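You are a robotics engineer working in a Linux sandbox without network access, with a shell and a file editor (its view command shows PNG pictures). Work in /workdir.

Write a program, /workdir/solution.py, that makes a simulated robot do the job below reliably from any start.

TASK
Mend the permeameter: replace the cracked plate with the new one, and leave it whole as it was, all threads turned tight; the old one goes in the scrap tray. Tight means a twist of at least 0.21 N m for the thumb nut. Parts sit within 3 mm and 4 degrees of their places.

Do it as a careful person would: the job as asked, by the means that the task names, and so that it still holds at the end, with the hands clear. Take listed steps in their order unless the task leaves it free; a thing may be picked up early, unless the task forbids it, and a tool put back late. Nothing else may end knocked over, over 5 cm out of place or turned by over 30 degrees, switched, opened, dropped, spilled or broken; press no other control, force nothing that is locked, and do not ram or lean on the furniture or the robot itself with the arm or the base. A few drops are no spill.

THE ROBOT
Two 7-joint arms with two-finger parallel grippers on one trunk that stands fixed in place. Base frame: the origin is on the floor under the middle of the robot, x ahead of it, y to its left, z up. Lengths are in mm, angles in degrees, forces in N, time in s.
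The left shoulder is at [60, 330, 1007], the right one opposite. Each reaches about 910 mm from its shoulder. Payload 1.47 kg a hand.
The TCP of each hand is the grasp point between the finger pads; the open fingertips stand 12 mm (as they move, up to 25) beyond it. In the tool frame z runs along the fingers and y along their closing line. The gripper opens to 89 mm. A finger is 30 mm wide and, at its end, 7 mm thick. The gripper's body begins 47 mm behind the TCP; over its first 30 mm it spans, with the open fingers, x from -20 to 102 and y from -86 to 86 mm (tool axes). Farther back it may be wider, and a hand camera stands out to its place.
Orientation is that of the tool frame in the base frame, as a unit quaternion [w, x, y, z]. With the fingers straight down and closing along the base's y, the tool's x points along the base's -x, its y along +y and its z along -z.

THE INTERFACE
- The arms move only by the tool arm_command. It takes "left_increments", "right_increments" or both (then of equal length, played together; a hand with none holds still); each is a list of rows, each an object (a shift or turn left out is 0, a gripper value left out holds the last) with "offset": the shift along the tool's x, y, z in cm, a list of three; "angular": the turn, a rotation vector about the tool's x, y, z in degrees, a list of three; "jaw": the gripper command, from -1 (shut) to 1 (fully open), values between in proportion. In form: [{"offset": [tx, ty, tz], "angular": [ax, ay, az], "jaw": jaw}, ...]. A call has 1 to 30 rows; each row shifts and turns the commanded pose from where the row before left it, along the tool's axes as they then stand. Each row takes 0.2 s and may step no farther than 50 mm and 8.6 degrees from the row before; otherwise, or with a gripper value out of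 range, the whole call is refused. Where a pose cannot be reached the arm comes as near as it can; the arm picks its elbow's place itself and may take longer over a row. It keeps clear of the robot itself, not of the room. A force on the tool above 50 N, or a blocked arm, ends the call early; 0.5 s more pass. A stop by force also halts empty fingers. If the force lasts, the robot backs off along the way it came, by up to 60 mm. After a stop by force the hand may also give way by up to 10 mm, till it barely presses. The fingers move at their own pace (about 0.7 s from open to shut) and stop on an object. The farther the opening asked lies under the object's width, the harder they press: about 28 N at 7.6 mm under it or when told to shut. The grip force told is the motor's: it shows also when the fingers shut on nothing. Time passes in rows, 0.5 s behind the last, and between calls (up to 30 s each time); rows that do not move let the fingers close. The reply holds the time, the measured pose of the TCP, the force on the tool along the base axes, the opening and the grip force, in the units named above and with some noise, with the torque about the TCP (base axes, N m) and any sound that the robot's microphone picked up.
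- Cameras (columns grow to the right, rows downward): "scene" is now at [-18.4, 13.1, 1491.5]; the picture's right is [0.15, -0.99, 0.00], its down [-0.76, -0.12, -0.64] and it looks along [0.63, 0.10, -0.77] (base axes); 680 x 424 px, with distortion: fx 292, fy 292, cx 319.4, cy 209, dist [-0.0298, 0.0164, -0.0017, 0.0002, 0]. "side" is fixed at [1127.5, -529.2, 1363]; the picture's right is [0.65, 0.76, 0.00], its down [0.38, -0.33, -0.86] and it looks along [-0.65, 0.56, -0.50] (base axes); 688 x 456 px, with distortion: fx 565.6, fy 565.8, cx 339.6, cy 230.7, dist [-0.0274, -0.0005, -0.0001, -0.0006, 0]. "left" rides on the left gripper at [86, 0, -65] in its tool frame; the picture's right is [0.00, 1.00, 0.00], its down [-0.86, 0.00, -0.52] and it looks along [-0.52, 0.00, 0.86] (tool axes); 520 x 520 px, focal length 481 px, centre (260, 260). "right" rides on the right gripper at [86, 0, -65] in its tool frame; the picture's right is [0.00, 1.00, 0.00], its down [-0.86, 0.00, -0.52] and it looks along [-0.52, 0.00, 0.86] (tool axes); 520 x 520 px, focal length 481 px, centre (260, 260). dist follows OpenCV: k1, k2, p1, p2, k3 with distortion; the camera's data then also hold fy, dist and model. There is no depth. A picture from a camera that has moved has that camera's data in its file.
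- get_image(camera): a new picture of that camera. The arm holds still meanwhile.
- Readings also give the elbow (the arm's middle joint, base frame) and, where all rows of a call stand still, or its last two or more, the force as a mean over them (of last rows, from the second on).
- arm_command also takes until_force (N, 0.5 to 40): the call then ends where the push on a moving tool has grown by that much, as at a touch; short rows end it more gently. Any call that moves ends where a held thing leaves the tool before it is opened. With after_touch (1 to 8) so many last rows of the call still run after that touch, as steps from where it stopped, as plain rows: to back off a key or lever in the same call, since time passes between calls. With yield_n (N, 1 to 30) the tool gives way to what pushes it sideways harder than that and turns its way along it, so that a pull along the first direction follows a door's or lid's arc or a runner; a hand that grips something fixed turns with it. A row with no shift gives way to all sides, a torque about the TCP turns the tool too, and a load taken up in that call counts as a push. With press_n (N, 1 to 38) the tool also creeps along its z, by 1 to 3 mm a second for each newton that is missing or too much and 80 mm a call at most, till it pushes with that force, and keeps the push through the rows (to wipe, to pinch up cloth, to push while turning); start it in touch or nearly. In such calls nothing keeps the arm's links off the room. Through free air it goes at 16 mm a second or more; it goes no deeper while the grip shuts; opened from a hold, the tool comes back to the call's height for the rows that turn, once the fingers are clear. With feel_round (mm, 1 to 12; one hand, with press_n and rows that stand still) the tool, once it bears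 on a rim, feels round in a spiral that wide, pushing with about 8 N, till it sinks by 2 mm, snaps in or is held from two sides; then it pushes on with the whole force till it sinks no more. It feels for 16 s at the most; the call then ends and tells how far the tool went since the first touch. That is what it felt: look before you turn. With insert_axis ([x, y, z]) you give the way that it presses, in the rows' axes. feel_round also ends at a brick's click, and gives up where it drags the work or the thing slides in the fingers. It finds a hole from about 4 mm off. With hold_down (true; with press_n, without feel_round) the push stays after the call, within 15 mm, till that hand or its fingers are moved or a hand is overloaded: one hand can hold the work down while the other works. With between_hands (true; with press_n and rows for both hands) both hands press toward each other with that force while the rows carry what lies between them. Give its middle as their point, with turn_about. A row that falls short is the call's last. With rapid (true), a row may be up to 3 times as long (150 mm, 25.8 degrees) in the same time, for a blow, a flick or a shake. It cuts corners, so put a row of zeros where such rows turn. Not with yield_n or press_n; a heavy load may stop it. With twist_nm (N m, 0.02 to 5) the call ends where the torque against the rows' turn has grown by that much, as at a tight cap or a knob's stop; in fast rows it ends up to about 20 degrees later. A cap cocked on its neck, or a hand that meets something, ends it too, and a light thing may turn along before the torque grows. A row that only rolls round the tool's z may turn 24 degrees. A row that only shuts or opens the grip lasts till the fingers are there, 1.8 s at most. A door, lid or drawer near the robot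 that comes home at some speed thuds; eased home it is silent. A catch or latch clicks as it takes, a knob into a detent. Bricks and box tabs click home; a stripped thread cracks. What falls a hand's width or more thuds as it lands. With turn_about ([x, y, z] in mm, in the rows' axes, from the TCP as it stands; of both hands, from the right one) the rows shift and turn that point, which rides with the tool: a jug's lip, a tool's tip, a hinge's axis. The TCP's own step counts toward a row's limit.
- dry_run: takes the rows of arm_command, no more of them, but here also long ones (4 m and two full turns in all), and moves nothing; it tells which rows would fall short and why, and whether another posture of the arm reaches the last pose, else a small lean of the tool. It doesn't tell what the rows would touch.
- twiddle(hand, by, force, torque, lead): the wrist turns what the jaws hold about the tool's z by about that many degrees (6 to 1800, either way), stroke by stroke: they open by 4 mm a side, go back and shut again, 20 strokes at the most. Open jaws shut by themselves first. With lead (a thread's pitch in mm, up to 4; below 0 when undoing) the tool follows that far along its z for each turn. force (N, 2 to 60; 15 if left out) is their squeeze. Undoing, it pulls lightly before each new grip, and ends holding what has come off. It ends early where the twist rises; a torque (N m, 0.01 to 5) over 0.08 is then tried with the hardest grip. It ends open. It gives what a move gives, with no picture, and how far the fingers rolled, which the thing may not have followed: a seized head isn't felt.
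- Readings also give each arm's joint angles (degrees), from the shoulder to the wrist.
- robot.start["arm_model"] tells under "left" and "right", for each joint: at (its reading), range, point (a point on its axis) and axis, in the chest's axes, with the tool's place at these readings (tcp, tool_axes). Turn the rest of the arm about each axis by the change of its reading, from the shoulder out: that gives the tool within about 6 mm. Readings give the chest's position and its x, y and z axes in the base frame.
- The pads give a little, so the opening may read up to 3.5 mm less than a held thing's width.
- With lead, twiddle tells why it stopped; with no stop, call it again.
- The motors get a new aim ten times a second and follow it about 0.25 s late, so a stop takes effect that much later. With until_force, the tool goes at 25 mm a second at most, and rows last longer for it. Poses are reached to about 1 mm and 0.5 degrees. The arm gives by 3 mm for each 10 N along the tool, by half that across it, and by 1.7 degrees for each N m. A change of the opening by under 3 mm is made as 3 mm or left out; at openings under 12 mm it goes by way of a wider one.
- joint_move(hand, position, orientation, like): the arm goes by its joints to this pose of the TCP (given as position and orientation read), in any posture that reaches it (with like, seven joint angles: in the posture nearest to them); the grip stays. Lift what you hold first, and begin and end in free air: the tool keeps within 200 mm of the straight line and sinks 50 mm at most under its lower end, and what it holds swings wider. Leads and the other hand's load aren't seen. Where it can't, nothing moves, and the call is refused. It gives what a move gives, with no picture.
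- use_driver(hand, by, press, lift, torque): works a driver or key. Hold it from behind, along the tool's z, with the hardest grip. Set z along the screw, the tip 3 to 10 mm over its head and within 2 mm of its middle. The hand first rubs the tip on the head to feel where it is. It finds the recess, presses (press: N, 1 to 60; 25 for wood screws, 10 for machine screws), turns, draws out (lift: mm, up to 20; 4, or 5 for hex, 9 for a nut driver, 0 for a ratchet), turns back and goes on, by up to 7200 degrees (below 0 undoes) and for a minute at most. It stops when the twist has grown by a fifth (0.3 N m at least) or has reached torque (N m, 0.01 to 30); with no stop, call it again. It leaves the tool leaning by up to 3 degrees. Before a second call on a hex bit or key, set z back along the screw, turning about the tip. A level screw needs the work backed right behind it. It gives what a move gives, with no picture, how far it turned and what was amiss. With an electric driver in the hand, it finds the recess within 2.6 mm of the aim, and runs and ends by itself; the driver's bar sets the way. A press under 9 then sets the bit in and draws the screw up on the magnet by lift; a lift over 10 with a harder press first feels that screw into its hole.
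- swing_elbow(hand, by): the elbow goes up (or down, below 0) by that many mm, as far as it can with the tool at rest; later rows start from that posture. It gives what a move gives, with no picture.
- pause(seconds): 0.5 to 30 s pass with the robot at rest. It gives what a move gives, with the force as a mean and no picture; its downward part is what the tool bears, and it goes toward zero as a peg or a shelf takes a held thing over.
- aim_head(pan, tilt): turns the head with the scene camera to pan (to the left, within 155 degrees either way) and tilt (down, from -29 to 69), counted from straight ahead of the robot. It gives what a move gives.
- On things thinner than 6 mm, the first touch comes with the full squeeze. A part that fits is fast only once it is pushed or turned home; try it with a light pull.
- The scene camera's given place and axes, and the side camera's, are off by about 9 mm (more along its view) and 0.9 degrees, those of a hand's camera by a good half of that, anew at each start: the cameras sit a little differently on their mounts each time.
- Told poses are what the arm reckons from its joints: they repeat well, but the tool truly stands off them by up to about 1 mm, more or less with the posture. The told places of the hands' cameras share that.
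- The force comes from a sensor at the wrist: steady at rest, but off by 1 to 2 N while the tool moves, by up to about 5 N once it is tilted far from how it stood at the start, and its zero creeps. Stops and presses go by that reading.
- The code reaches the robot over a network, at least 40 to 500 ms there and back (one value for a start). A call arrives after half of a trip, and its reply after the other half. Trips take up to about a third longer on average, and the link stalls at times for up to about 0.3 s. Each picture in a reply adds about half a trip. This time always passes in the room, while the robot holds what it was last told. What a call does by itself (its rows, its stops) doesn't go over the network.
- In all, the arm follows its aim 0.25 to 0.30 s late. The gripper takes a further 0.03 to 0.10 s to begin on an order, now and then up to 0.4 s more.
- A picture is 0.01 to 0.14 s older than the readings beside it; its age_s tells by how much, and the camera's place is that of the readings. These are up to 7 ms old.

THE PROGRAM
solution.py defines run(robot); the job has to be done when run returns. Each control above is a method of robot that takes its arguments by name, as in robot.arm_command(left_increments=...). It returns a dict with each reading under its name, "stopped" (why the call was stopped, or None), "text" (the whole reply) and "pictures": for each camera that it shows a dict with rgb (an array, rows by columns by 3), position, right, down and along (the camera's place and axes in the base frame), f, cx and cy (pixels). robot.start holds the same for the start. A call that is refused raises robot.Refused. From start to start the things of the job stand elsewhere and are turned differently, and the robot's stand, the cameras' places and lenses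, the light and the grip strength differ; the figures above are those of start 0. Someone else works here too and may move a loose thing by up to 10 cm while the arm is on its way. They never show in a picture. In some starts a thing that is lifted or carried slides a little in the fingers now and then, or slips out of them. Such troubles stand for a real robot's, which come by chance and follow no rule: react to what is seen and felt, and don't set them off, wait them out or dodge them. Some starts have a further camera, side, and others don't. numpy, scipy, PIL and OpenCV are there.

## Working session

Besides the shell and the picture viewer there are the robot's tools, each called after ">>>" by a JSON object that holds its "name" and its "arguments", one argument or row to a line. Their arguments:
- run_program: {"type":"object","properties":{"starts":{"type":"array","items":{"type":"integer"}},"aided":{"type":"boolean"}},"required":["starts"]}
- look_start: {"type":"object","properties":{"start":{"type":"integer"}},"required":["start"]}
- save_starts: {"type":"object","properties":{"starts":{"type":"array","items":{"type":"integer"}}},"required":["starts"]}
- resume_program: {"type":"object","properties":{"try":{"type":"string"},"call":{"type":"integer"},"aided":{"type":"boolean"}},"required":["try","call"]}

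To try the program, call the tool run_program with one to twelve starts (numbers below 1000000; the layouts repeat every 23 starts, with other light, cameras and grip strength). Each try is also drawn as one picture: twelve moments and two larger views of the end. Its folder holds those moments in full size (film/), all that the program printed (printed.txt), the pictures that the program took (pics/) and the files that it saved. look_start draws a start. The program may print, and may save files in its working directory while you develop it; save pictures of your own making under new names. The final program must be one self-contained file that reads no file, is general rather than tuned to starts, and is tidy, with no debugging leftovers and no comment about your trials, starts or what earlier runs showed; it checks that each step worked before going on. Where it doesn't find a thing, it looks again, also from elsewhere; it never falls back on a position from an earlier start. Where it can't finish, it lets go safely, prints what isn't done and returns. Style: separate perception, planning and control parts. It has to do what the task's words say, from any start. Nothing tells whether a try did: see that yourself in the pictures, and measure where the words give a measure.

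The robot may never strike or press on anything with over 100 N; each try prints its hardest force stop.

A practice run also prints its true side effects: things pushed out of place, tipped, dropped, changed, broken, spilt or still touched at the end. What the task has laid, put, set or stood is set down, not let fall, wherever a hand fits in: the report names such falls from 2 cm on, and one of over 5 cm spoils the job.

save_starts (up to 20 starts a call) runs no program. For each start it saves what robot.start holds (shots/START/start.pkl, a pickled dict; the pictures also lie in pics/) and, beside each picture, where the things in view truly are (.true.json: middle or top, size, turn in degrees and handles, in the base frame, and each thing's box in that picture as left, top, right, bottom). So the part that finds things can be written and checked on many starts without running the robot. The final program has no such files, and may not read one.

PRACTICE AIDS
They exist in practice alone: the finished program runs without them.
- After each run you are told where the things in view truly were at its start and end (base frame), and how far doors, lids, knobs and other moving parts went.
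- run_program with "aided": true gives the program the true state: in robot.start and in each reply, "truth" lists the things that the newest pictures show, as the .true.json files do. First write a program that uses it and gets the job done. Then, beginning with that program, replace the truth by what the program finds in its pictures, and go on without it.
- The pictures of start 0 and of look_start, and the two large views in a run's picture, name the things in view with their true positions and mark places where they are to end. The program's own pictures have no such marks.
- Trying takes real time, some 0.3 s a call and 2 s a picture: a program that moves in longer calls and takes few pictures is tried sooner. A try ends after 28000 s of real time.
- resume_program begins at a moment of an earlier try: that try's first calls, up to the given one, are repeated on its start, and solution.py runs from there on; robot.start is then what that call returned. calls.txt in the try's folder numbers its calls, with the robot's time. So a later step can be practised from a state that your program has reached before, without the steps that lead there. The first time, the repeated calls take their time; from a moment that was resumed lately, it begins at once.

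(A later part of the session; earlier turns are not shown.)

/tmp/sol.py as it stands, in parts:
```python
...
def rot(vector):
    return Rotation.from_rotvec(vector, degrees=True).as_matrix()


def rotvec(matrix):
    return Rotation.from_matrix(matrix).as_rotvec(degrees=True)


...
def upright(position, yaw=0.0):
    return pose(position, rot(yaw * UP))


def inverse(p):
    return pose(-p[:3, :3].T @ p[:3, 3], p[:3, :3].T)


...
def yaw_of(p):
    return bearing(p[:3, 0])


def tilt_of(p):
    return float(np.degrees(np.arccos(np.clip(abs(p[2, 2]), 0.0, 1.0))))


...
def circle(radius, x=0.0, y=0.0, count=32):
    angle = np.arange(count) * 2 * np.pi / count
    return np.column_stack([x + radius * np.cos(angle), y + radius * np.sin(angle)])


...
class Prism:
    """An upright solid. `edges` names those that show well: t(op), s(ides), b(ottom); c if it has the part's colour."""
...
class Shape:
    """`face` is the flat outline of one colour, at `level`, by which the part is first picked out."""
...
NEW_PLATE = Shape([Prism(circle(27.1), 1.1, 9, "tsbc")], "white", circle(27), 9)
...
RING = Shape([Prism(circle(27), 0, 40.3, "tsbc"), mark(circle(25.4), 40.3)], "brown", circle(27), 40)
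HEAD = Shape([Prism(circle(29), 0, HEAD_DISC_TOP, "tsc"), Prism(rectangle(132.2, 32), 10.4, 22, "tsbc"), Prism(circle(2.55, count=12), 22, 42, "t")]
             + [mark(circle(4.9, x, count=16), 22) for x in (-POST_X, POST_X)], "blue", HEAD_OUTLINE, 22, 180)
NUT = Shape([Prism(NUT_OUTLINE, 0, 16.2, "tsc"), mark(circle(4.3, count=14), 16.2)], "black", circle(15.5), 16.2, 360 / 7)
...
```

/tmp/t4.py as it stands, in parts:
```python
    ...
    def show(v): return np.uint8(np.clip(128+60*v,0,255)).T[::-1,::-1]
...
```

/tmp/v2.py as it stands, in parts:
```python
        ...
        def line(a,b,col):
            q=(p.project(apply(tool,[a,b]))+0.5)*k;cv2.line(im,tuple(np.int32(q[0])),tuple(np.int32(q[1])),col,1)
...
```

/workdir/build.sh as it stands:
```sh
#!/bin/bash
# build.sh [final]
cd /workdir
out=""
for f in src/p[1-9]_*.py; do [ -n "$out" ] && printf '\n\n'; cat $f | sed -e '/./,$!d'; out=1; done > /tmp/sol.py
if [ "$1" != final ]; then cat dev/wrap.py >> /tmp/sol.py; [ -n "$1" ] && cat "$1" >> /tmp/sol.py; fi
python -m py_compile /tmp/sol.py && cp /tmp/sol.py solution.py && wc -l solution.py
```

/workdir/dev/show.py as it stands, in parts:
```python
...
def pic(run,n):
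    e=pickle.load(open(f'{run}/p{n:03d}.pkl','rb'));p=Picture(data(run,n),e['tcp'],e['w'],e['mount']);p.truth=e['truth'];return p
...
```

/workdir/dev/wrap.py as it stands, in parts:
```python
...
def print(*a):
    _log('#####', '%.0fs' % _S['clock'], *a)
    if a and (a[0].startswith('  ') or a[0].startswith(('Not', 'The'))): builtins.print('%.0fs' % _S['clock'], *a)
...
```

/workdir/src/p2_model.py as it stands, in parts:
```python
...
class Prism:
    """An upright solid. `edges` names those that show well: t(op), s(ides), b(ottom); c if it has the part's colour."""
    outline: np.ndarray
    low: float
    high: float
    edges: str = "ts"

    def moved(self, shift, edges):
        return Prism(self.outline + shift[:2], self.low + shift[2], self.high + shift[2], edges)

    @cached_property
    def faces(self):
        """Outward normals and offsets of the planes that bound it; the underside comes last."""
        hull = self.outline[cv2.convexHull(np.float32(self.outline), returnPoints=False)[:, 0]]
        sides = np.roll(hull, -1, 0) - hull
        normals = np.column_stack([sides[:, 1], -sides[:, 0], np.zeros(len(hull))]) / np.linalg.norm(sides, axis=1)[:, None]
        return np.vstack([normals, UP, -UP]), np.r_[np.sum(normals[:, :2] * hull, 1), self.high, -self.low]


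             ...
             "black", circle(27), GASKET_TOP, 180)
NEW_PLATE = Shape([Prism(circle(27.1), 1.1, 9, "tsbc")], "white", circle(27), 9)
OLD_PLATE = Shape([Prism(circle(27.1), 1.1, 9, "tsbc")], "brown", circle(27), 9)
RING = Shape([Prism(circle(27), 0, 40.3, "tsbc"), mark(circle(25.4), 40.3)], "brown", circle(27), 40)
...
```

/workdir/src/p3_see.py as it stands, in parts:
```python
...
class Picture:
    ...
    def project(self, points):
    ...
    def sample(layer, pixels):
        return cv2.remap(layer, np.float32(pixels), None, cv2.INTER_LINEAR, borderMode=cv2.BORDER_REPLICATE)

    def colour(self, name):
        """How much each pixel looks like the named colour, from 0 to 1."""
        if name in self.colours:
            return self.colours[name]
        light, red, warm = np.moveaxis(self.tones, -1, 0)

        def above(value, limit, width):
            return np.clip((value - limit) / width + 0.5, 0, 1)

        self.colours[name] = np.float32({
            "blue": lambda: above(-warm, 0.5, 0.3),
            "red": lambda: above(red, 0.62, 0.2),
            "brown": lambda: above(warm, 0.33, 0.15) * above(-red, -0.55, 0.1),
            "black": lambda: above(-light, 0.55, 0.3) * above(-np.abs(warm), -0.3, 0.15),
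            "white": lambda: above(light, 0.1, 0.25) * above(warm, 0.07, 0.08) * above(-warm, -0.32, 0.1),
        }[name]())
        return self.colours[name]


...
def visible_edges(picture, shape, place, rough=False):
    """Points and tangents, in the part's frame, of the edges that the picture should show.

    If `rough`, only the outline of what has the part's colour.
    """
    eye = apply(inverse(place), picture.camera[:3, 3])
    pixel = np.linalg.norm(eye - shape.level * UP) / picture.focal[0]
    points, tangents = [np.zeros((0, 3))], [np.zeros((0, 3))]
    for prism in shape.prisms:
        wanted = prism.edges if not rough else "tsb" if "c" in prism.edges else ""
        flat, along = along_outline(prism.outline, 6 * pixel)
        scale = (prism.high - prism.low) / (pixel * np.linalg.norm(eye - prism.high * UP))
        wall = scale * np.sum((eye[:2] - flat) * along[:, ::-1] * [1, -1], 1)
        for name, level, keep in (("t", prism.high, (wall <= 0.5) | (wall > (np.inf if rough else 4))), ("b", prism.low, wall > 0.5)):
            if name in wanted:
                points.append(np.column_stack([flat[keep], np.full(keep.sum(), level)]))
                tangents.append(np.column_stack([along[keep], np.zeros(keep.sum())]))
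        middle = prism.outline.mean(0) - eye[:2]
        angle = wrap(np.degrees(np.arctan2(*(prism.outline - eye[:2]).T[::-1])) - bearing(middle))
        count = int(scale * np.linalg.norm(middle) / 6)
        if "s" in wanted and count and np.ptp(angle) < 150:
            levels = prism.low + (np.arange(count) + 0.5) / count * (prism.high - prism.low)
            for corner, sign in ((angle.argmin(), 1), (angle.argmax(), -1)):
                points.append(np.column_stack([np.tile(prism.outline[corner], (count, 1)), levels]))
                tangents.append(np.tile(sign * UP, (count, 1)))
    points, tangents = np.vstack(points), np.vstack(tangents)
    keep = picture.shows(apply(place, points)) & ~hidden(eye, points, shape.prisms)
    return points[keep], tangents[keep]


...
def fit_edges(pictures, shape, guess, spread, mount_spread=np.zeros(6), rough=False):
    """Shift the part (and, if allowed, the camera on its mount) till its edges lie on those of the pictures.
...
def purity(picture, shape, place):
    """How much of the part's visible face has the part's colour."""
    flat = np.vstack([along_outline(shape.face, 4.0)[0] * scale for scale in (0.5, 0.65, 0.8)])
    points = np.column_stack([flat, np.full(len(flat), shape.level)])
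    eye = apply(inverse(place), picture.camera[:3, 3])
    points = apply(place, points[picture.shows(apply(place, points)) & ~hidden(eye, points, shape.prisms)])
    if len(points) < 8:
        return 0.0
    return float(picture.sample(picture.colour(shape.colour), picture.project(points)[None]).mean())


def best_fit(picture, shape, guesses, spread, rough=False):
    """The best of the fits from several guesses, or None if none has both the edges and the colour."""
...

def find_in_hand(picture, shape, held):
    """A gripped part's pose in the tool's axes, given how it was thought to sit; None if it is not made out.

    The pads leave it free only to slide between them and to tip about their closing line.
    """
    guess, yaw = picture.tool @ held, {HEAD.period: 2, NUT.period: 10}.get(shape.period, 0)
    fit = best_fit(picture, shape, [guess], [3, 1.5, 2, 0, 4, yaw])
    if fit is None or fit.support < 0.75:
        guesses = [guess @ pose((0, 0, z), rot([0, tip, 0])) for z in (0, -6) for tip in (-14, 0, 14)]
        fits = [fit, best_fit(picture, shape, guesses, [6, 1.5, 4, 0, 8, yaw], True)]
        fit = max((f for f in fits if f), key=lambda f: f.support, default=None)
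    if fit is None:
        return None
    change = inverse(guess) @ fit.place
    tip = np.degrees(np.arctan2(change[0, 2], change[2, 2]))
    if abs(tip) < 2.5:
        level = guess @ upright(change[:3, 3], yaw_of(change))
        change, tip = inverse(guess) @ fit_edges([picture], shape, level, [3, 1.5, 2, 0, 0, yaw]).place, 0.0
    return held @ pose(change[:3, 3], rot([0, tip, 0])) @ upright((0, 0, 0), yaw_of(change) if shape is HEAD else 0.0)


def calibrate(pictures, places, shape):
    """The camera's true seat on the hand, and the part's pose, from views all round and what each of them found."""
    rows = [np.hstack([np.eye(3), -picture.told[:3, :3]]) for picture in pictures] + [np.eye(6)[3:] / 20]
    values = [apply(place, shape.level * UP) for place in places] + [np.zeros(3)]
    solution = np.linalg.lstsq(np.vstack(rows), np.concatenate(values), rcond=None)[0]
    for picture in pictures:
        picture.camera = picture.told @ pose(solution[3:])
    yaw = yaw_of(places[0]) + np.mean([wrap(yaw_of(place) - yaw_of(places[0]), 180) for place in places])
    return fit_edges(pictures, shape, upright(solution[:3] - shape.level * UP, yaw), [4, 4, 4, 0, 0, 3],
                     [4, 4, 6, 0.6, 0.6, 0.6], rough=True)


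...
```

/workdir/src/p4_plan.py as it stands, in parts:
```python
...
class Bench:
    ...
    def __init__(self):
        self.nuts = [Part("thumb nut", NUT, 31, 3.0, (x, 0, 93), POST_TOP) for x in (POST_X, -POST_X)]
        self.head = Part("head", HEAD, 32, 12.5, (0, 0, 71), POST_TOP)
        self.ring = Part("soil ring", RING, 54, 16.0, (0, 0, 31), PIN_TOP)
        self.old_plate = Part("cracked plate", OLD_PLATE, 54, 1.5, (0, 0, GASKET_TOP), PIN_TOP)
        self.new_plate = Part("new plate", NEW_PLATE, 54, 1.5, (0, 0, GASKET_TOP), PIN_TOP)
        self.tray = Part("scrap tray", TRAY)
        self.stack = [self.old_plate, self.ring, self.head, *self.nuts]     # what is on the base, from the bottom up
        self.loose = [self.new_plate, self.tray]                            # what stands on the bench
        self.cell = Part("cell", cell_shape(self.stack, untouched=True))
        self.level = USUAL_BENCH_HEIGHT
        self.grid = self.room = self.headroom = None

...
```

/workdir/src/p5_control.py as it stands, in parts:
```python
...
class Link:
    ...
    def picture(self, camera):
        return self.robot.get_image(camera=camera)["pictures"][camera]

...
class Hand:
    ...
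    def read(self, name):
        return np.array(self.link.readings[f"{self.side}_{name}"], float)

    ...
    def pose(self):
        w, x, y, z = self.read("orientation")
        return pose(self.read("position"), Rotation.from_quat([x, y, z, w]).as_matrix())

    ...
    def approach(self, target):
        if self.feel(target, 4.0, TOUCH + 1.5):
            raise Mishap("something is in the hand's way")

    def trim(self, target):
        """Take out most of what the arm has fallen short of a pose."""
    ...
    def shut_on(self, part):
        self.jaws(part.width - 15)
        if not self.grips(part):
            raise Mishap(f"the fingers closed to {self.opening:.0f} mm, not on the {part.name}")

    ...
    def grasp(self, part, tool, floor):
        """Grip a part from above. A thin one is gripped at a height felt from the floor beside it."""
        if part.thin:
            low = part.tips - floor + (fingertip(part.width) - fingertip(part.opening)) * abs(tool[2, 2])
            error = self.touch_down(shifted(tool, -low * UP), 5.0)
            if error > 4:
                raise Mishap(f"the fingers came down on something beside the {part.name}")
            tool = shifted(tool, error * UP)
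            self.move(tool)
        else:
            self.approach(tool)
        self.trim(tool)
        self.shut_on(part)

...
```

View /workdir/view/a.png

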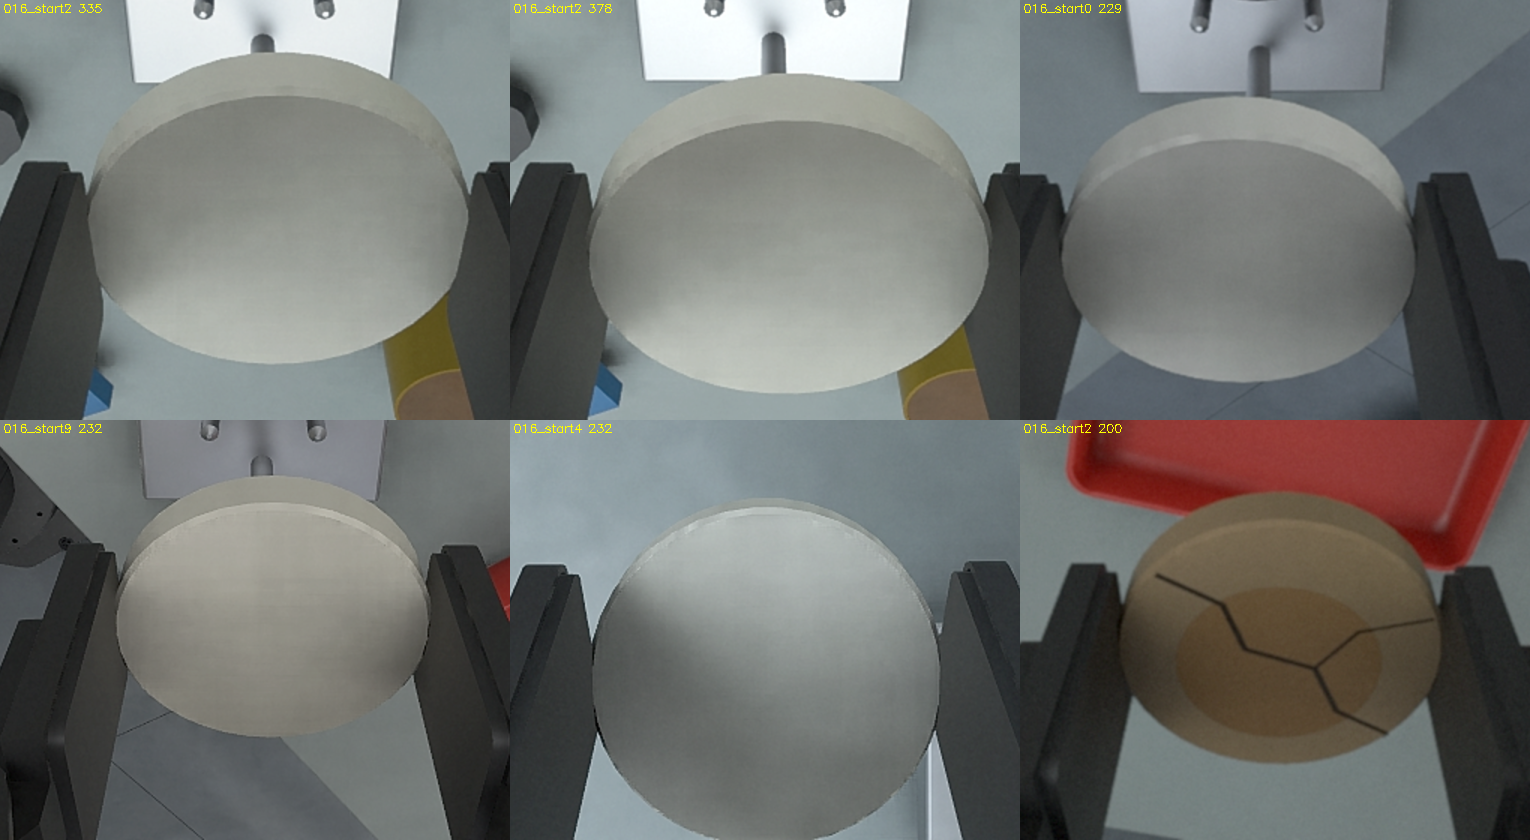

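```bash
cd /workdir && for s in 0 2 3 4 6 9; do echo == $s; grep -E "shut_on<grasp|idle.*touch_down<grasp" runs/016_start$s/log.txt | awk '{ $3=""; print }' | sed -E 's/F\[[^]]*\]//; s/Mz [-0-9.]+//; s/\[[a-z_<]*\]$//' | cut -c1-80 | tail -n +3 | paste - - | head -9; done; grep -n "plate slipped" -B36 runs/016_start2/log.txt | head -16 | cut -c1-200
```

```text
== 0
145 591s  idle p[590.1 -49.7 776.8]   w 67.2 g 0 J7 -10 	148 594s  jaw p[590.9 -49.5 785.6]   w 54.0 g 28 J7 -10 
187 654s  idle p[462.2 1.2 763.6]   w 66.8 g 0 J7 -36 	194 659s  jaw p[461.8 1.5 768.3]   w 53.6 g 28 J7 -34 
221 710s  idle p[600.5 135.5 759. ]   w 66.8 g 0 J7 6 	224 712s  jaw p[599.6 134. 763.2]   w 54.0 g 28 J7 6 
255 768s  idle p[293.7 318.5 759.2]   w 66.8 g 0 J7 11 	264 775s  jaw p[293.6 318. 763.4]   w 54.0 g 28 J7 12 
295 830s  idle p[293.6 319.5 759.2]   w 66.8 g 0 J7 11 	304 838s  jaw p[295.3 318.7 763.8]   w 54.0 g 28 J7 11 
335 895s  idle p[295.8 319.6 758.8]   w 66.4 g 0 J7 11 	338 898s  jaw p[295.9 320.4 763.1]   w 54.0 g 28 J7 11 
369 953s  idle p[296.7 320.6 759.3]   w 66.8 g 1 J7 11 	374 957s  jaw p[296.7 320.1 763.8]   w 54.0 g 28 J7 10 
405 1012s  idle p[294.6 318.2 759.3]   w 66.8 g 0 J7 11 	408 1015s  jaw p[294.3 318. 763.3]   w 54.0 g 28 J7 11 
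== 2
148 588s  idle p[636.4 88.6 778. ]   w 67.2 g 0 J7 -61 	153 593s  jaw p[635.4 88.3 787.1]   w 54.0 g 28 J7 -61 
192 661s  idle p[ 627.8 -119.4 758.8]   w 66.9 g 0 J7 -18 	195 664s  jaw p[ 625.1 -118.5 763. ]   w 53.7 g 28 J7 -18 
222 712s  idle p[544.5 -66.8 760.4]   w 66.3 g 0 J7 5 	227 716s  jaw p[545.8 -65.5 764.5]   w 53.7 g 28 J7 5 
256 761s  idle p[620.8 392.1 760.3]   w 67.2 g 0 J7 -1 	259 764s  jaw p[620.6 392.8 764. ]   w 53.7 g 28 J7 -2 
288 808s  idle p[620.3 392.5 760.3]   w 66.9 g 0 J7 -2 	291 811s  jaw p[620.8 392.3 764.5]   w 52.8 g 28 J7 -1 
320 856s  idle p[620.2 393.7 760.1]   w 66.9 g 1 J7 -2 	330 866s  jaw p[620.1 393.4 764.6]   w 52.8 g 28 J7 -2 
368 921s  idle p[543. 39.9 760.3]   w 66.9 g 0 J7 2 	373 926s  jaw p[542.8 41.6 765.3]   w 53.7 g 28 J7 1 
== 3
155 638s  idle p[624.9 219. 777.4]   w 67.2 g 0 J7 45 	158 642s  jaw p[625.7 219. 786. ]   w 54.0 g 28 J7 45 
225 772s  idle p[755.8 -86.4 760.4]   w 66.8 g 0 J7 -6 	230 778s  jaw p[755.6 -88.8 764.8]   w 52.8 g 28 J7 -6 
254 826s  idle p[617.6 50.8 759.6]   w 66.8 g 0 J7 -3 	257 830s  jaw p[616.5 50.8 763.7]   w 53.5 g 28 J7 -3 
286 878s  idle p[696.5 51.9 759.2]   w 67.2 g 0 J7 -2 	289 882s  jaw p[695.4 51.8 763.6]   w 53.5 g 28 J7 -2 
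318 931s  idle p[697.7 50.1 759.4]   w 67.2 g 0 J7 -0 	321 934s  jaw p[697.8 50.4 763.7]   w 53.5 g 28 J7 -1 
350 986s  idle p[697. 51.3 759.3]   w 67.2 g 0 J7 1 	353 989s  jaw p[696.9 51.4 763.6]   w 53.5 g 28 J7 0 
382 1039s  idle p[696.8 51.4 759.4]   w 67.2 g 0 J7 1 	385 1043s  jaw p[697.8 51.5 764. ]   w 39.1 g 0 J7 1 
== 4
149 590s  idle p[675.7 17.2 777.7]   w 67.3 g 0 J7 76 	156 596s  jaw p[676.7 16.9 786.7]   w 54.0 g 28 J7 76 
195 658s  idle p[596. 105.2 759.6]   w 67.0 g 0 J7 -17 	198 661s  jaw p[597. 105.4 763.7]   w 54.0 g 27 J7 -17 
225 707s  idle p[816.7 60.2 764.5]   w 67.0 g 0 J7 -29 	228 710s  jaw p[816.7 59.4 768.6]   w 53.3 g 28 J7 -29 
251 747s  idle p[603.4 96.4 759.9]   w 67.3 g 0 J7 110 	261 756s  jaw p[603.3 97.3 764.3]   w 54.0 g 28 J7 110 
293 800s  idle p[595.5 104.8 759.8]   w 67.7 g 0 J7 38 	300 806s  jaw p[595.1 104.5 764.4]   w 54.0 g 28 J7 38 
332 849s  idle p[595.1 104.4 759.6]   w 67.7 g 0 J7 39 	335 852s  jaw p[595.2 105.8 763.8]   w 54.0 g 28 J7 39 
367 895s  idle p[597.1 104.4 759.8]   w 67.7 g 0 J7 40 	377 904s  jaw p[597.1 105.3 764.6]   w 54.0 g 28 J7 40 
409 948s  idle p[595.7 103.8 759.8]   w 67.7 g 0 J7 40 	414 953s  jaw p[594.6 103.8 763.8]   w 53.6 g 28 J7 41 
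446 996s  idle p[596.7 104.1 759.9]   w 67.7 g 0 J7 40 	449 999s  jaw p[596.5 104.1 763.8]   w 53.6 g 28 J7 41 
== 6
157 598s  jaw p[705.6 258.1 808.4]   w 54.0 g 28 J7 24 	177 632s  idle p[706.6 256.7 777.3]   w 67.2 g 0 J7 24 
180 635s  jaw p[706.8 257.2 786.2]   w 54.0 g 27 J7 25 	219 697s  idle p[578.1 32. 759.5]   w 66.7 g 0 J7 -9 
229 706s  jaw p[575.9 33.2 764. ]   w 54.0 g 28 J7 -9 	256 750s  idle p[552. 146.4 759.7]   w 66.4 g 0 J7 2 
266 758s  jaw p[551.7 147.2 763.9]   w 52.9 g 28 J7 2 	295 798s  idle p[582.8 415.6 759.6]   w 66.7 g 0 J7 -4 
298 800s  jaw p[582.7 416.6 763.9]   w 38.9 g 0 J7 -3 	313 818s  idle p[539.3 388.9 759.6]   w 66.7 g 0 J7 -3 
316 821s  jaw p[539.3 389.1 763.9]   w 53.2 g 28 J7 -3 	345 861s  idle p[582. 416.1 759.5]   w 67.2 g 0 J7 -3 
348 864s  jaw p[582.8 415.8 763.4]   w 53.2 g 28 J7 -2 	377 904s  idle p[581.9 416.1 759.4]   w 67.2 g 0 J7 -2 
384 911s  jaw p[581.9 417. 764.7]   w 53.2 g 27 J7 -2 	413 950s  idle p[582. 415.4 759.5]   w 67.2 g 0 J7 -2 
423 958s  jaw p[582.7 415.7 763.8]   w 53.2 g 28 J7 -2 	
== 9
154 590s  idle p[607. 155.9 777.4]   w 67.2 g 0 J7 65 	159 594s  jaw p[606.6 156.6 786.1]   w 54.0 g 28 J7 66 
187 633s  idle p[762.7 97.4 761.3]   w 66.8 g 0 J7 -0 	197 641s  jaw p[762.8 97.6 765.6]   w 54.0 g 27 J7 -1 
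220 674s  idle p[614.9 412.5 759.9]   w 66.5 g 0 J7 13 	225 678s  jaw p[615. 411.7 764.1]   w 54.0 g 28 J7 14 
254 717s  idle p[614.9 411.5 759.8]   w 66.8 g 0 J7 14 	257 720s  jaw p[615. 411.3 764.1]   w 54.0 g 28 J7 14 
286 759s  idle p[614.1 412.2 759.7]   w 66.8 g 0 J7 14 	289 762s  jaw p[613.9 411.2 763.9]   w 54.0 g 28 J7 15 
318 800s  idle p[614.8 411.7 759.8]   w 66.8 g 0 J7 16 	323 805s  jaw p[614.7 412. 764.5]   w 54.0 g 28 J7 16 
352 844s  idle p[615.4 411.1 759.8]   w 66.8 g 0 J7 16 	355 846s  jaw p[615.9 411. 764.4]   w 54.0 g 28 J7 16 
384 885s  idle p[615.7 412.3 759.7]   w 66.5 g 0 J7 16 	394 893s  jaw p[614.7 411.9 764.1]   w 54.0 g 27 J7 16 
384-310 842s l jaw  p[698.9 401.1 957.9] F[ 0.5 -0.8 -0.1] Mz 0.00 w 66.9 g 0 J7 -1  [jaws<pick<fetch<put_on]
385-311 844s l 4rows  p[619.2 392.5 912.4] F[ 0.5 -0.6 -0.2] Mz 0.00 w 66.9 g 0 J7 -1  [move<hover<view<pick]
386-312 845s l idle  p[619.4 392.9 912.3] F[ 0.6 -0.6  0. ] Mz 0.00 w 66.9 g 0 J7 -1  [look<view<pick<fetch]
387-313 get_image left  [look<view<pick<fetch]
388-      find #313: new plate at [620.4 393.3 739.7] yaw -173.6 tilt 0.0 sup 0.88/64 pur 1.00  ERR [ 0.4 -1.7] z -0.3 
389-314 846s l 1rows  p[619.3 392.9 912.3] F[ 0.6 -0.5  0. ] Mz 0.00 w 66.9 g 0 J7 -1  [move<hover<pick<fetch]
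390-315 848s l 5rows  p[619.6 393.3 819.4] F[ 0.6 -0.9  0. ] Mz 0.01 w 66.9 g 0 J7 -1  [move<pick<fetch<put_on]
391-316 849s l idle  p[619.4 393.3 819.4] F[ 0.6 -0.9 -0.1] Mz 0.01 w 66.9 g 0 J7 -1  [look<pick<fetch<put_on]
392-317 get_image left  [look<pick<fetch<put_on]
393-      find #317: new plate at [620.2 393.5 739.6] yaw -173.6 tilt 0.0 sup 0.98/127 pur 1.00  ERR [ 0.2 -1.5] z -0.4 
394-318 853s l 14rows {'until_force': 5.0} p[619.7 393.7 764.4] F[ 0.6 -0.8 -0.1] Mz 0.01 w 66.9 g 0 J7 -2  [feel<approach<touch_down<grasp]
395-319 855s l 11rows {'until_force': 3.5} p[620.2 393.7 760.1] F[ 0.5 -0.7  0.4] Mz 0.01 w 66.9 g 0 J7 -2 stopped in row 7 (left hand): the force on the tool changed by as much as was asked; the comm
396-320 856s l idle  p[620.2 393.7 760.1] F[ 0.6 -0.8  0.1] Mz 0.01 w 66.9 g 1 J7 -2  [touch_down<grasp<pick<fetch]
397-321 857s l 1rows  p[619.9 393.8 764.8] F[ 0.6 -0.9 -0.3] Mz 0.00 w 66.9 g 0 J7 -2  [move<grasp<pick<fetch]
398-322 858s l idle  p[619.9 393.8 764.4] F[ 0.6 -0.9 -0.4] Mz 0.01 w 66.9 g 0 J7 -2  [trim<grasp<pick<fetch]
399-323 859s l 1rows  p[619.9 393.8 764.5] F[ 0.6 -0.9 -0.2] Mz 0.01 w 66.9 g 0 J7 -2  [move<trim<grasp<pick]
```

```bash
cd /workdir && cat > dev/ed.py <<'E'
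def sub(f,a,b):
    f='/workdir/src/'+[x for x in __import__('os').listdir('/workdir/src') if x.startswith(f)][0] if len(f)==2 else f
    s=open(f).read(); assert s.count(a)==1,(f,a,s.count(a)); open(f,'w').write(s.replace(a,b))
E
python - <<'E'
exec(open('/workdir/dev/ed.py').read())
sub('p2','''"""An upright solid. `edges` names those that show well: t(op), s(ides), b(ottom); c if it has the part's colour."""''',
'''"""An upright solid.

    `edges` names those that show well: t(op) or only its f(ar) side, s(ides), b(ottom); c if it has the part's colour.
    """''')
sub('p2','''NEW_PLATE = Shape([Prism(circle(27.1), 1.1, 9, "tsbc")], "white", circle(27), 9)
OLD_PLATE = Shape([Prism(circle(27.1), 1.1, 9, "tsbc")], "brown", circle(27), 9)''',
'''NEW_PLATE = Shape([Prism(circle(27.1), 1, 8.1, "fsbc")], "white", circle(27), 9)
OLD_PLATE = Shape([Prism(circle(27.1), 1, 8.1, "fsbc")], "brown", circle(27), 9)''')
sub('p3','''        wanted = prism.edges if not rough else "tsb" if "c" in prism.edges else ""''','''        wanted = prism.edges if not rough else "fsb" if "c" in prism.edges else ""''')
sub('p3','''        for name, level, keep in (("t", prism.high, (wall <= 0.5) | (wall > (np.inf if rough else 4))), ("b", prism.low, wall > 0.5)):''',
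'''        for name, level, keep in (("t", prism.high, (wall <= 0.5) | (wall > 4)), ("f", prism.high, wall <= 0.5), ("b", prism.low, wall > 0.5)):''')
sub('p3','''above(-warm, -0.32, 0.1),
''','''above(-warm, -0.32, 0.1),
            "pale": lambda: above(light, -0.6, 0.3) * above(-np.abs(warm - 0.17), -0.18, 0.1),
''')
sub('p3','''"""How much of the part's visible face has the part's colour."""''','''"""How much of the part's visible face has the part's colour; white may lie in the hand's shade."""''')
sub('p3','''    return float(picture.sample(picture.colour(shape.colour), picture.project(points)[None]).mean())''',
'''    colour = picture.colour("pale" if shape.colour == "white" else shape.colour)
    return float(picture.sample(colour, picture.project(points)[None]).mean())''')
sub('p3','''        guesses = [guess @ pose((0, 0, z), rot([0, tip, 0])) for z in (0, -6) for tip in (-14, 0, 14)]
        fits = [fit, best_fit(picture, shape, guesses, [6, 1.5, 4, 0, 8, yaw], True)]
''','''        guesses = [guess @ pose((x, 0, z), rot([0, tip, 0])) for x in (0, -5, 5) for z in (0, -4, -8) for tip in (0, -12, 12)]
        fits = [fit] + [best_fit(picture, shape, guesses[:count], [6, 1.5, 4, 0, 8, yaw], rough) for count, rough in ((9, True), (27, False))]
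''')
sub('p4','OLD_PLATE, 54, 1.5,','OLD_PLATE, 54, 0.5,')
sub('p4','NEW_PLATE, 54, 1.5,','NEW_PLATE, 54, 0.5,')
sub('p5','''            self.approach(tool)
        self.trim(tool)
        self.shut_on(part)''','''            self.approach(tool)
        self.shut_on(part)''')
E
cat > /tmp/t6.py <<'E'
import sys
src=open('/workdir/dev/show.py').read().split("if __name__")[0]
exec(src)
import time
rng=np.random.default_rng(0)
def shape_of(prisms,name=None):
    n=len(prisms)
    if n==5: return HEAD
    if n==2: return RING if prisms[0][2]>30 else NUT
    return None
for run in sorted(glob.glob('/workdir/runs/016_*')):
    k=0
    log=open(run+'/log.txt').read()
    for name,n,screens,place,prisms,args in fits(run):
        if name=='find_in_hand':
            sh=shape_of(prisms) or (NEW_PLATE if f'find_in_hand #{n}: new' in log else OLD_PLATE)
            k+=sh is NEW_PLATE
            if sh is NEW_PLATE and k%4!=1 and n!=335: continue
            p=pic(run,n);held=args[0]
            t0=time.time();h=find_in_hand(p,sh,held)
            if h is None: print(run[-7:],n,sh.colour,'NONE');continue
            f=fit_edges([p],sh,p.tool@h,np.zeros(6)); ch=inverse(held)@h
            devs=[]
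            for i in range(3):
                g=h@pose((rng.uniform(-5,5),0,rng.uniform(0,7)),rot([0,rng.uniform(-12,12),0]))
                h2=find_in_hand(p,sh,g); devs.append(99 if h2 is None else np.linalg.norm((h2-h)[:3,3])+tilt_of(inverse(h)@h2)/10)
            print(run[-7:],n,sh.colour,sh.level,'sup %.2f/%d'%(f.support,f.edges),ch[:3,3],'tip %.1f'%rotvec(ch[:3,:3])[1],np.array(devs),'%.1fs'%(time.time()-t0))
E
python /tmp/t6.py
```

```text
_start0 50 black 16.2 sup 0.48/86 [-0.02 -0.09 -1.03] tip 0.0 [1.76 2.29 2.64] 3.3s
_start0 81 black 16.2 sup 0.56/86 [-0.23 -0.05 -0.49] tip 0.0 [0.28 0.27 2.59] 3.2s
_start0 106 blue 22 sup 0.89/217 [-0.04 -0.2   0.24] tip 0.0 [0.32 0.45 0.53] 2.0s
_start0 129 brown 40 sup 0.91/251 [ 0.47 -0.11  0.39] tip 0.0 [0.37 0.56 0.7 ] 1.0s
_start0 152 brown 9 sup 0.88/132 [-0.21 -0.09  0.48] tip 0.0 [1.34 1.11 2.55] 0.7s
_start0 199 brown 9 sup 0.94/90 [-0.81 -0.17  0.32] tip 0.0 [3.3  1.21 0.06] 0.1s
_start0 229 white 9 sup 0.84/130 [-0.94 -0.01  0.9 ] tip 0.0 [1.26 2.   1.72] 0.4s
_start0 309 white 9 sup 0.84/130 [-1.17  0.01  0.54] tip 0.0 [2.07 3.27 0.58] 0.8s
_start0 379 white 9 sup 0.87/130 [-0.49 -0.08  0.56] tip 0.0 [0.1  1.4  1.25] 1.1s
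_start2 52 black 16.2 sup 0.58/104 [ 0.33 -0.03 -0.64] tip 0.0 [1.66 1.68 1.9 ] 3.3s
_start2 91 black 16.2 sup 0.58/104 [ 0.56 -0.11 -1.03] tip 0.0 [0.06 0.81 1.8 ] 3.2s
_start2 111 blue 22 sup 0.79/240 [0.63 0.11 0.11] tip 0.0 [0.77 1.77 0.62] 2.0s
_start2 132 brown 40 sup 0.95/262 [2.23 0.03 0.28] tip 0.0 [0.21 0.36 0.47] 2.0s
_start2 157 brown 9 sup 0.87/132 [0.34 0.02 0.24] tip 0.0 [0.89 0.61 0.46] 1.0s
_start2 200 brown 9 sup 0.89/96 [-0.75 -0.22  3.53] tip 0.0 [1.37 1.59 0.96] 0.7s
_start2 232 white 9 sup 0.88/128 [-0.56  0.02  0.85] tip 0.0 [0.87 1.3  0.48] 1.0s
_start2 296 white 9 sup 0.92/119 [-0.54  0.05  1.04] tip 0.0 [0.79 0.54 0.33] 1.0s
_start2 335 white 9 sup 0.97/116 [-0.44  0.08 -4.75] tip 0.0 [0.28 0.09 1.47] 1.4s
_start2 378 white 9 sup 0.91/128 [-0.51  0.04  0.22] tip 0.0 [0.66 0.4  0.56] 0.7s
_start3 59 black 16.2 sup 0.49/76 [-0.58 -0.17 -0.24] tip 0.0 [0.43 0.3  1.75] 3.1s
_start3 97 black 16.2 sup 0.52/84 [ 0.5  -0.06  0.07] tip 0.0 [0.81 1.05 3.3 ] 3.1s
_start3 118 blue 22 sup 0.94/231 [ 0.1  -0.05  0.65] tip 0.0 [0.42 0.07 0.1 ] 1.4s
_start3 139 brown 40 sup 0.96/346 [-0.3  -0.1   0.38] tip 0.0 [0.33 0.15 0.17] 1.6s
_start3 162 brown 9 sup 0.90/130 [ 0.29 -0.07  0.34] tip 0.0 [0.35 1.17 2.22] 0.4s
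_start3 165 brown 9 sup 0.93/130 [-0.54 -0.    1.28] tip 0.0 [1.08 0.84 0.46] 1.0s
_start3 234 white 9 sup 0.92/116 [-0.58 -0.37  2.19] tip 0.0 [1.62 3.69 2.64] 0.4s
_start3 296 white 9 sup 0.90/122 [-0.52 -0.11  0.75] tip 0.0 [0.69 0.89 0.7 ] 0.7s
_start3 360 white 9 sup 0.91/122 [-0.07 -0.08  0.57] tip 0.0 [1.08 0.65 0.56] 1.0s
_start4 56 black 16.2 sup 0.43/88 [ 0.28 -0.16  0.09] tip 0.0 [0.23 0.96 1.59] 3.2s
_start4 87 black 16.2 sup 0.45/88 [ 0.5  -0.03  0.08] tip 0.0 [1.21 0.97 0.49] 1.1s
_start4 110 blue 22 sup 0.93/211 [ 0.25 -0.03  0.41] tip 0.0 [0.08 0.23 0.29] 1.3s
_start4 133 brown 40 sup 0.97/264 [ 0.09 -0.1   0.47] tip 0.0 [0.06 0.21 0.41] 1.5s
_start4 160 brown 9 sup 0.88/132 [ 0.3  -0.04  0.36] tip 0.0 [2.33 1.6  0.95] 0.4s
_start4 203 brown 9 sup 0.87/132 [-0.89 -0.12  2.23] tip 0.0 [1.25 1.07 0.75] 1.0s
_start4 232 white 9 sup 0.97/102 [0.14 0.04 0.09] tip 0.0 [0.25 0.88 1.82] 0.7s
_start4 307 white 9 sup 0.88/130 [-0.42 -0.03  0.53] tip 0.0 [1.04 1.41 0.25] 1.0s
_start4 384 white 9 sup 0.91/130 [ 0.28 -0.03  0.03] tip 0.0 [1.07 0.95 0.54] 1.0s
_start4 456 white 9 sup 0.90/124 [-0.31 -0.03  0.81] tip 0.0 [0.54 0.88 0.47] 0.4s
_start6 85 black 16.2 sup 0.46/83 [ 0.52 -0.23  0.07] tip 0.0 [1.32 2.88 1.03] 2.1s
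_start6 119 black 16.2 sup 0.51/84 [ 0.65 -0.19 -0.23] tip 0.0 [0.25 1.98 1.57] 2.1s
_start6 140 blue 22 sup 0.94/238 [-0.17  0.05  0.31] tip 0.0 [0.32 2.64 0.28] 1.9s
_start6 161 brown 40 sup 0.93/314 [ 0.07 -0.02  0.7 ] tip 0.0 [1.13 0.23 0.17] 0.6s
_start6 184 brown 9 sup 0.88/98 [ 0.1  -0.01 -0.13] tip 0.0 [1.54 1.15 2.29] 0.9s
_start6 234 brown 9 sup 0.94/124 [-1.22  0.75  0.37] tip 0.0 [0.7  0.49 0.39] 1.0s
_start6 271 white 9 sup 0.90/87 [-0.85  0.04  0.2 ] tip 0.0 [1.86 3.27 1.43] 0.3s
_start6 353 white 9 sup 0.87/87 [-0.15  0.03  1.02] tip 0.0 [1.67 3.01 1.24] 0.6s
_start6 428 white 9 sup 0.89/87 [0.17 0.05 0.49] tip 0.0 [1.58 3.53 3.01] 0.6s
_start9 58 black 16.2 sup 0.58/83 [ 0.36 -0.08  0.41] tip 0.0 [1.59 0.17 4.07] 1.1s
_start9 92 black 16.2 sup 0.58/84 [-0.13 -0.02  0.33] tip 0.0 [0.31 1.35 3.38] 1.1s
_start9 115 blue 22 sup 0.96/223 [ 0.22 -0.03  0.43] tip 0.0 [0.13 0.25 0.19] 1.9s
_start9 138 brown 40 sup 0.96/314 [-0.45 -0.05  1.1 ] tip 0.0 [0.15 0.65 0.25] 1.0s
_start9 163 brown 9 sup 0.88/100 [ 0.54 -0.04  0.71] tip 0.0 [0.91 0.31 0.89] 0.3s
_start9 166 brown 9 sup 0.94/98 [-0.5  -0.01  1.22] tip 0.0 [0.86 0.25 0.52] 0.3s
_start9 201 white 9 sup 0.91/96 [-0.83 -0.14  0.71] tip 0.0 [1.06 0.59 4.16] 0.1s
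_start9 264 white 9 sup 0.85/100 [-0.19 -0.04  0.93] tip 0.0 [6.68 1.51 3.66] 0.1s
_start9 330 white 9 sup 0.90/98 [-0.29  0.02  0.11] tip 0.0 [3.55 1.3  1.17] 0.6s
_start9 401 white 9 sup 0.87/100 [-0.63 -0.04  0.66] tip 0.0 [1.73 1.19 2.91] 0.6s
```

```bash
cd /workdir && python - <<'E'
s=open('src/p3_see.py').read()
a=s.index('def find_in_hand'); b=s.index('def calibrate')
s=s[:a]+'''def find_in_hand(picture, shape, held):
    """A gripped part's pose in the tool's axes, given how it was thought to sit; None if it is not made out.

    The pads leave it free only to slide between them and to tip about their closing line.
    """
    guess, yaw = picture.tool @ held, {HEAD.period: 2, NUT.period: 10}.get(shape.period, 0)
    slides = [(x, 0, z) for x in (0, -4, 4) for z in (0, -3, -6, -9, 3)]
    best, needed = None, 0.0
    for shifts, tips in ((slides[:1], [0]), (slides, [0]), (slides, [-20, -12, -5, 5, 12, 20])):
        guesses = [guess @ pose(shift, rot([0, tip, 0])) for shift in shifts for tip in tips]
        spread = [3, 1.5, 3, 0, 5 * any(tips), yaw]
        fit = best_fit(picture, shape, guesses, spread)
        if fit is not None and fit.support > needed + 0.1 * any(tips):
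            best, needed = fit_edges([picture], shape, fit.place, spread), fit.support
        if needed > 0.82:
            break
    if best is None:
        return None
    change = inverse(guess) @ best.place
    tip = np.degrees(np.arctan2(change[0, 2], change[2, 2]))
    return held @ pose(change[:3, 3], rot([0, tip, 0])) @ upright((0, 0, 0), yaw_of(change) if shape is HEAD else 0.0)


'''+s[b:]
open('src/p3_see.py','w').write(s)
s=open('/tmp/t6.py').read()
s=s.replace("rot([0,rng.uniform(-12,12),0])","rot([0,rng.uniform(-12,12)*(i==2),0])").replace("h2=find_in_hand","h2=find_in_hand")
open('/tmp/t6.py','w').write(s)
E
python /tmp/t6.py | cut -c1-120
```

```text
_start0 50 black 16.2 sup 0.49/86 [ 0.03 -0.09 -1.07] tip 0.0 [0.   0.16 1.51] 0.5s
_start0 81 black 16.2 sup 0.56/86 [-0.28 -0.05 -0.45] tip -0.0 [0.21 0.16 1.69] 0.9s
_start0 106 blue 22 sup 0.89/217 [-0.04 -0.2   0.24] tip 0.0 [0.01 0.07 0.62] 2.0s
_start0 129 brown 40 sup 0.92/249 [ 0.48 -0.11  0.38] tip -0.0 [0.09 0.1  0.95] 1.5s
_start0 152 brown 9 sup 0.89/131 [-0.22 -0.08  0.49] tip -0.0 [0.05 0.06 2.76] 0.2s
_start0 199 brown 9 sup 0.94/90 [-0.81 -0.17  0.33] tip -0.0 [0.06 0.07 0.93] 1.0s
_start0 229 white 9 sup 0.83/130 [-0.97  0.    0.94] tip -0.0 [0.01 0.06 1.18] 1.0s
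_start0 309 white 9 sup 0.83/131 [-1.2   0.02  0.57] tip -0.0 [0.01 0.06 1.37] 1.0s
_start0 379 white 9 sup 0.85/130 [-0.53 -0.06  0.6 ] tip -0.0 [0.04 0.05 0.96] 1.0s
_start2 52 black 16.2 sup 0.58/104 [ 0.37 -0.03 -0.66] tip 0.0 [1.24 6.23 8.11] 11.2s
_start2 91 black 16.2 sup 0.58/104 [ 0.57 -0.11 -1.04] tip 0.0 [0.12 0.24 2.36] 3.7s
_start2 111 blue 22 sup 0.95/238 [ 0.39  0.11 -0.03] tip -0.0 [0.08 0.15 0.94] 2.3s
_start2 132 brown 40 sup 0.94/262 [2.32 0.03 0.21] tip 0.0 [0.01 0.02 0.51] 1.3s
_start2 157 brown 9 sup 0.87/132 [0.33 0.02 0.25] tip -0.0 [0.03 0.03 0.33] 1.0s
_start2 200 brown 9 sup 0.89/96 [-0.78 -0.22  3.56] tip -0.0 [0.07 0.08 0.43] 1.0s
_start2 232 white 9 sup 0.88/128 [-0.56  0.02  0.86] tip -0.0 [0.02 0.05 0.17] 1.1s
_start2 296 white 9 sup 0.92/119 [-0.54  0.05  1.05] tip -0.0 [0.03 0.06 0.12] 1.1s
_start2 335 white 9 sup 0.96/116 [-0.41  0.08 -4.77] tip -0.0 [0.01 0.04 1.48] 0.4s
_start2 378 white 9 sup 0.91/128 [-0.51  0.04  0.22] tip -0.0 [0.03 0.04 0.13] 1.0s
_start3 59 black 16.2 sup 0.49/76 [-0.63 -0.18 -0.19] tip -0.0 [0.16 0.41 2.88] 3.5s
_start3 97 black 16.2 sup 0.52/84 [ 0.51 -0.06  0.06] tip 0.0 [0.23 0.42 2.62] 1.3s
_start3 118 blue 22 sup 0.94/231 [ 0.1  -0.05  0.65] tip -0.0 [0.01 0.01 0.32] 1.8s
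_start3 139 brown 40 sup 0.96/346 [-0.3  -0.1   0.38] tip -0.0 [0.07 0.08 0.37] 1.6s
_start3 162 brown 9 sup 0.90/130 [ 0.27 -0.08  0.35] tip -0.0 [0.01 0.02 2.44] 0.1s
_start3 165 brown 9 sup 0.93/130 [-0.54 -0.01  1.28] tip -0.0 [0.07 0.14 0.21] 1.1s
_start3 234 white 9 sup 0.92/116 [-0.6  -0.37  2.21] tip -0.0 [0.05 0.08 0.56] 1.2s
_start3 296 white 9 sup 0.90/122 [-0.53 -0.11  0.76] tip -0.0 [0.01 0.06 0.2 ] 1.0s
_start3 360 white 9 sup 0.91/122 [-0.09 -0.08  0.59] tip -0.0 [0.06 0.11 0.17] 1.1s
_start4 56 black 16.2 sup 0.43/88 [ 0.27 -0.16  0.1 ] tip -0.0 [0.18 0.41 2.52] 3.6s
_start4 87 black 16.2 sup 0.45/88 [ 0.5  -0.03  0.09] tip -0.0 [0.24 0.26 2.23] 3.2s
_start4 110 blue 22 sup 0.93/211 [ 0.24 -0.03  0.41] tip 0.0 [0.03 0.07 0.43] 2.2s
_start4 133 brown 40 sup 0.97/264 [ 0.09 -0.1   0.47] tip 0.0 [0.08 0.14 0.58] 1.7s
_start4 160 brown 9 sup 0.88/132 [ 0.3  -0.04  0.36] tip -0.0 [0.01 0.01 0.26] 0.9s
_start4 203 brown 9 sup 0.86/132 [-0.92 -0.13  2.25] tip -0.0 [0.05 0.08 0.52] 1.1s
_start4 232 white 9 sup 0.97/102 [0.14 0.04 0.1 ] tip -0.0 [0.04 0.04 1.87] 0.3s
_start4 307 white 9 sup 0.88/130 [-0.42 -0.03  0.54] tip -0.0 [0.01 0.05 0.18] 1.0s
_start4 384 white 9 sup 0.91/130 [ 0.27 -0.03  0.03] tip -0.0 [0.05 0.09 0.41] 0.4s
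_start4 456 white 9 sup 0.90/124 [-0.31 -0.03  0.82] tip -0.0 [0.01 0.05 0.06] 1.1s
_start6 85 black 16.2 sup 0.46/83 [ 0.41 -0.24  0.2 ] tip -0.0 [0.33 0.72 2.94] 3.9s
_start6 119 black 16.2 sup 0.52/84 [ 0.64 -0.19 -0.22] tip -0.0 [2.18 2.18 7.16] 7.9s
_start6 140 blue 22 sup 0.94/238 [-0.17  0.05  0.31] tip 0.0 [0.05 0.09 0.49] 2.3s
_start6 161 brown 40 sup 0.93/314 [ 0.06 -0.02  0.7 ] tip -0.0 [0.01 0.02 0.3 ] 1.5s
_start6 184 brown 9 sup 0.88/98 [ 0.07 -0.01 -0.09] tip -0.0 [0.01 0.02 2.7 ] 0.2s
_start6 234 brown 9 sup 0.93/124 [-1.23  0.75  0.38] tip -0.0 [0.06 0.11 0.2 ] 1.1s
_start6 271 white 9 sup 0.90/87 [-0.88  0.04  0.23] tip -0.0 [0.06 0.06 4.55] 0.3s
_start6 353 white 9 sup 0.89/87 [-0.18  0.03  1.06] tip -0.0 [0.07 0.08 0.58] 1.0s
_start6 428 white 9 sup 0.87/87 [0.15 0.06 0.52] tip -0.0 [0.08 0.14 0.44] 1.1s
_start9 58 black 16.2 sup 0.58/83 [ 0.33 -0.09  0.44] tip -0.0 [0.06 0.26 4.78] 3.1s
_start9 92 black 16.2 sup 0.58/84 [-0.13 -0.02  0.33] tip -0.0 [0.31 0.33 3.1 ] 3.1s
_start9 115 blue 22 sup 0.96/223 [ 0.22 -0.03  0.43] tip 0.0 [0.01 0.06 0.58] 2.0s
_start9 138 brown 40 sup 0.96/314 [-0.45 -0.05  1.1 ] tip -0.0 [0.08 0.09 0.62] 1.6s
_start9 163 brown 9 sup 0.88/100 [ 0.53 -0.04  0.72] tip -0.0 [0.07 0.08 0.29] 1.0s
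_start9 166 brown 9 sup 0.92/100 [-0.51 -0.02  1.24] tip -0.0 [0.06 0.07 0.09] 1.0s
_start9 201 white 9 sup 0.91/96 [-0.86 -0.14  0.75] tip -0.0 [0.01 0.02 4.27] 0.1s
_start9 264 white 9 sup 0.85/100 [-0.24 -0.05  0.99] tip -0.0 [0.09 0.19 0.73] 1.1s
_start9 330 white 9 sup 0.90/98 [-0.3   0.02  0.13] tip -0.0 [0.01 0.08 0.13] 1.0s
_start9 401 white 9 sup 0.86/100 [-0.65 -0.05  0.68] tip -0.0 [0.02 0.09 0.18] 1.0s
```

```bash
cd /workdir && ./build.sh
```

```text
1522 solution.py
```

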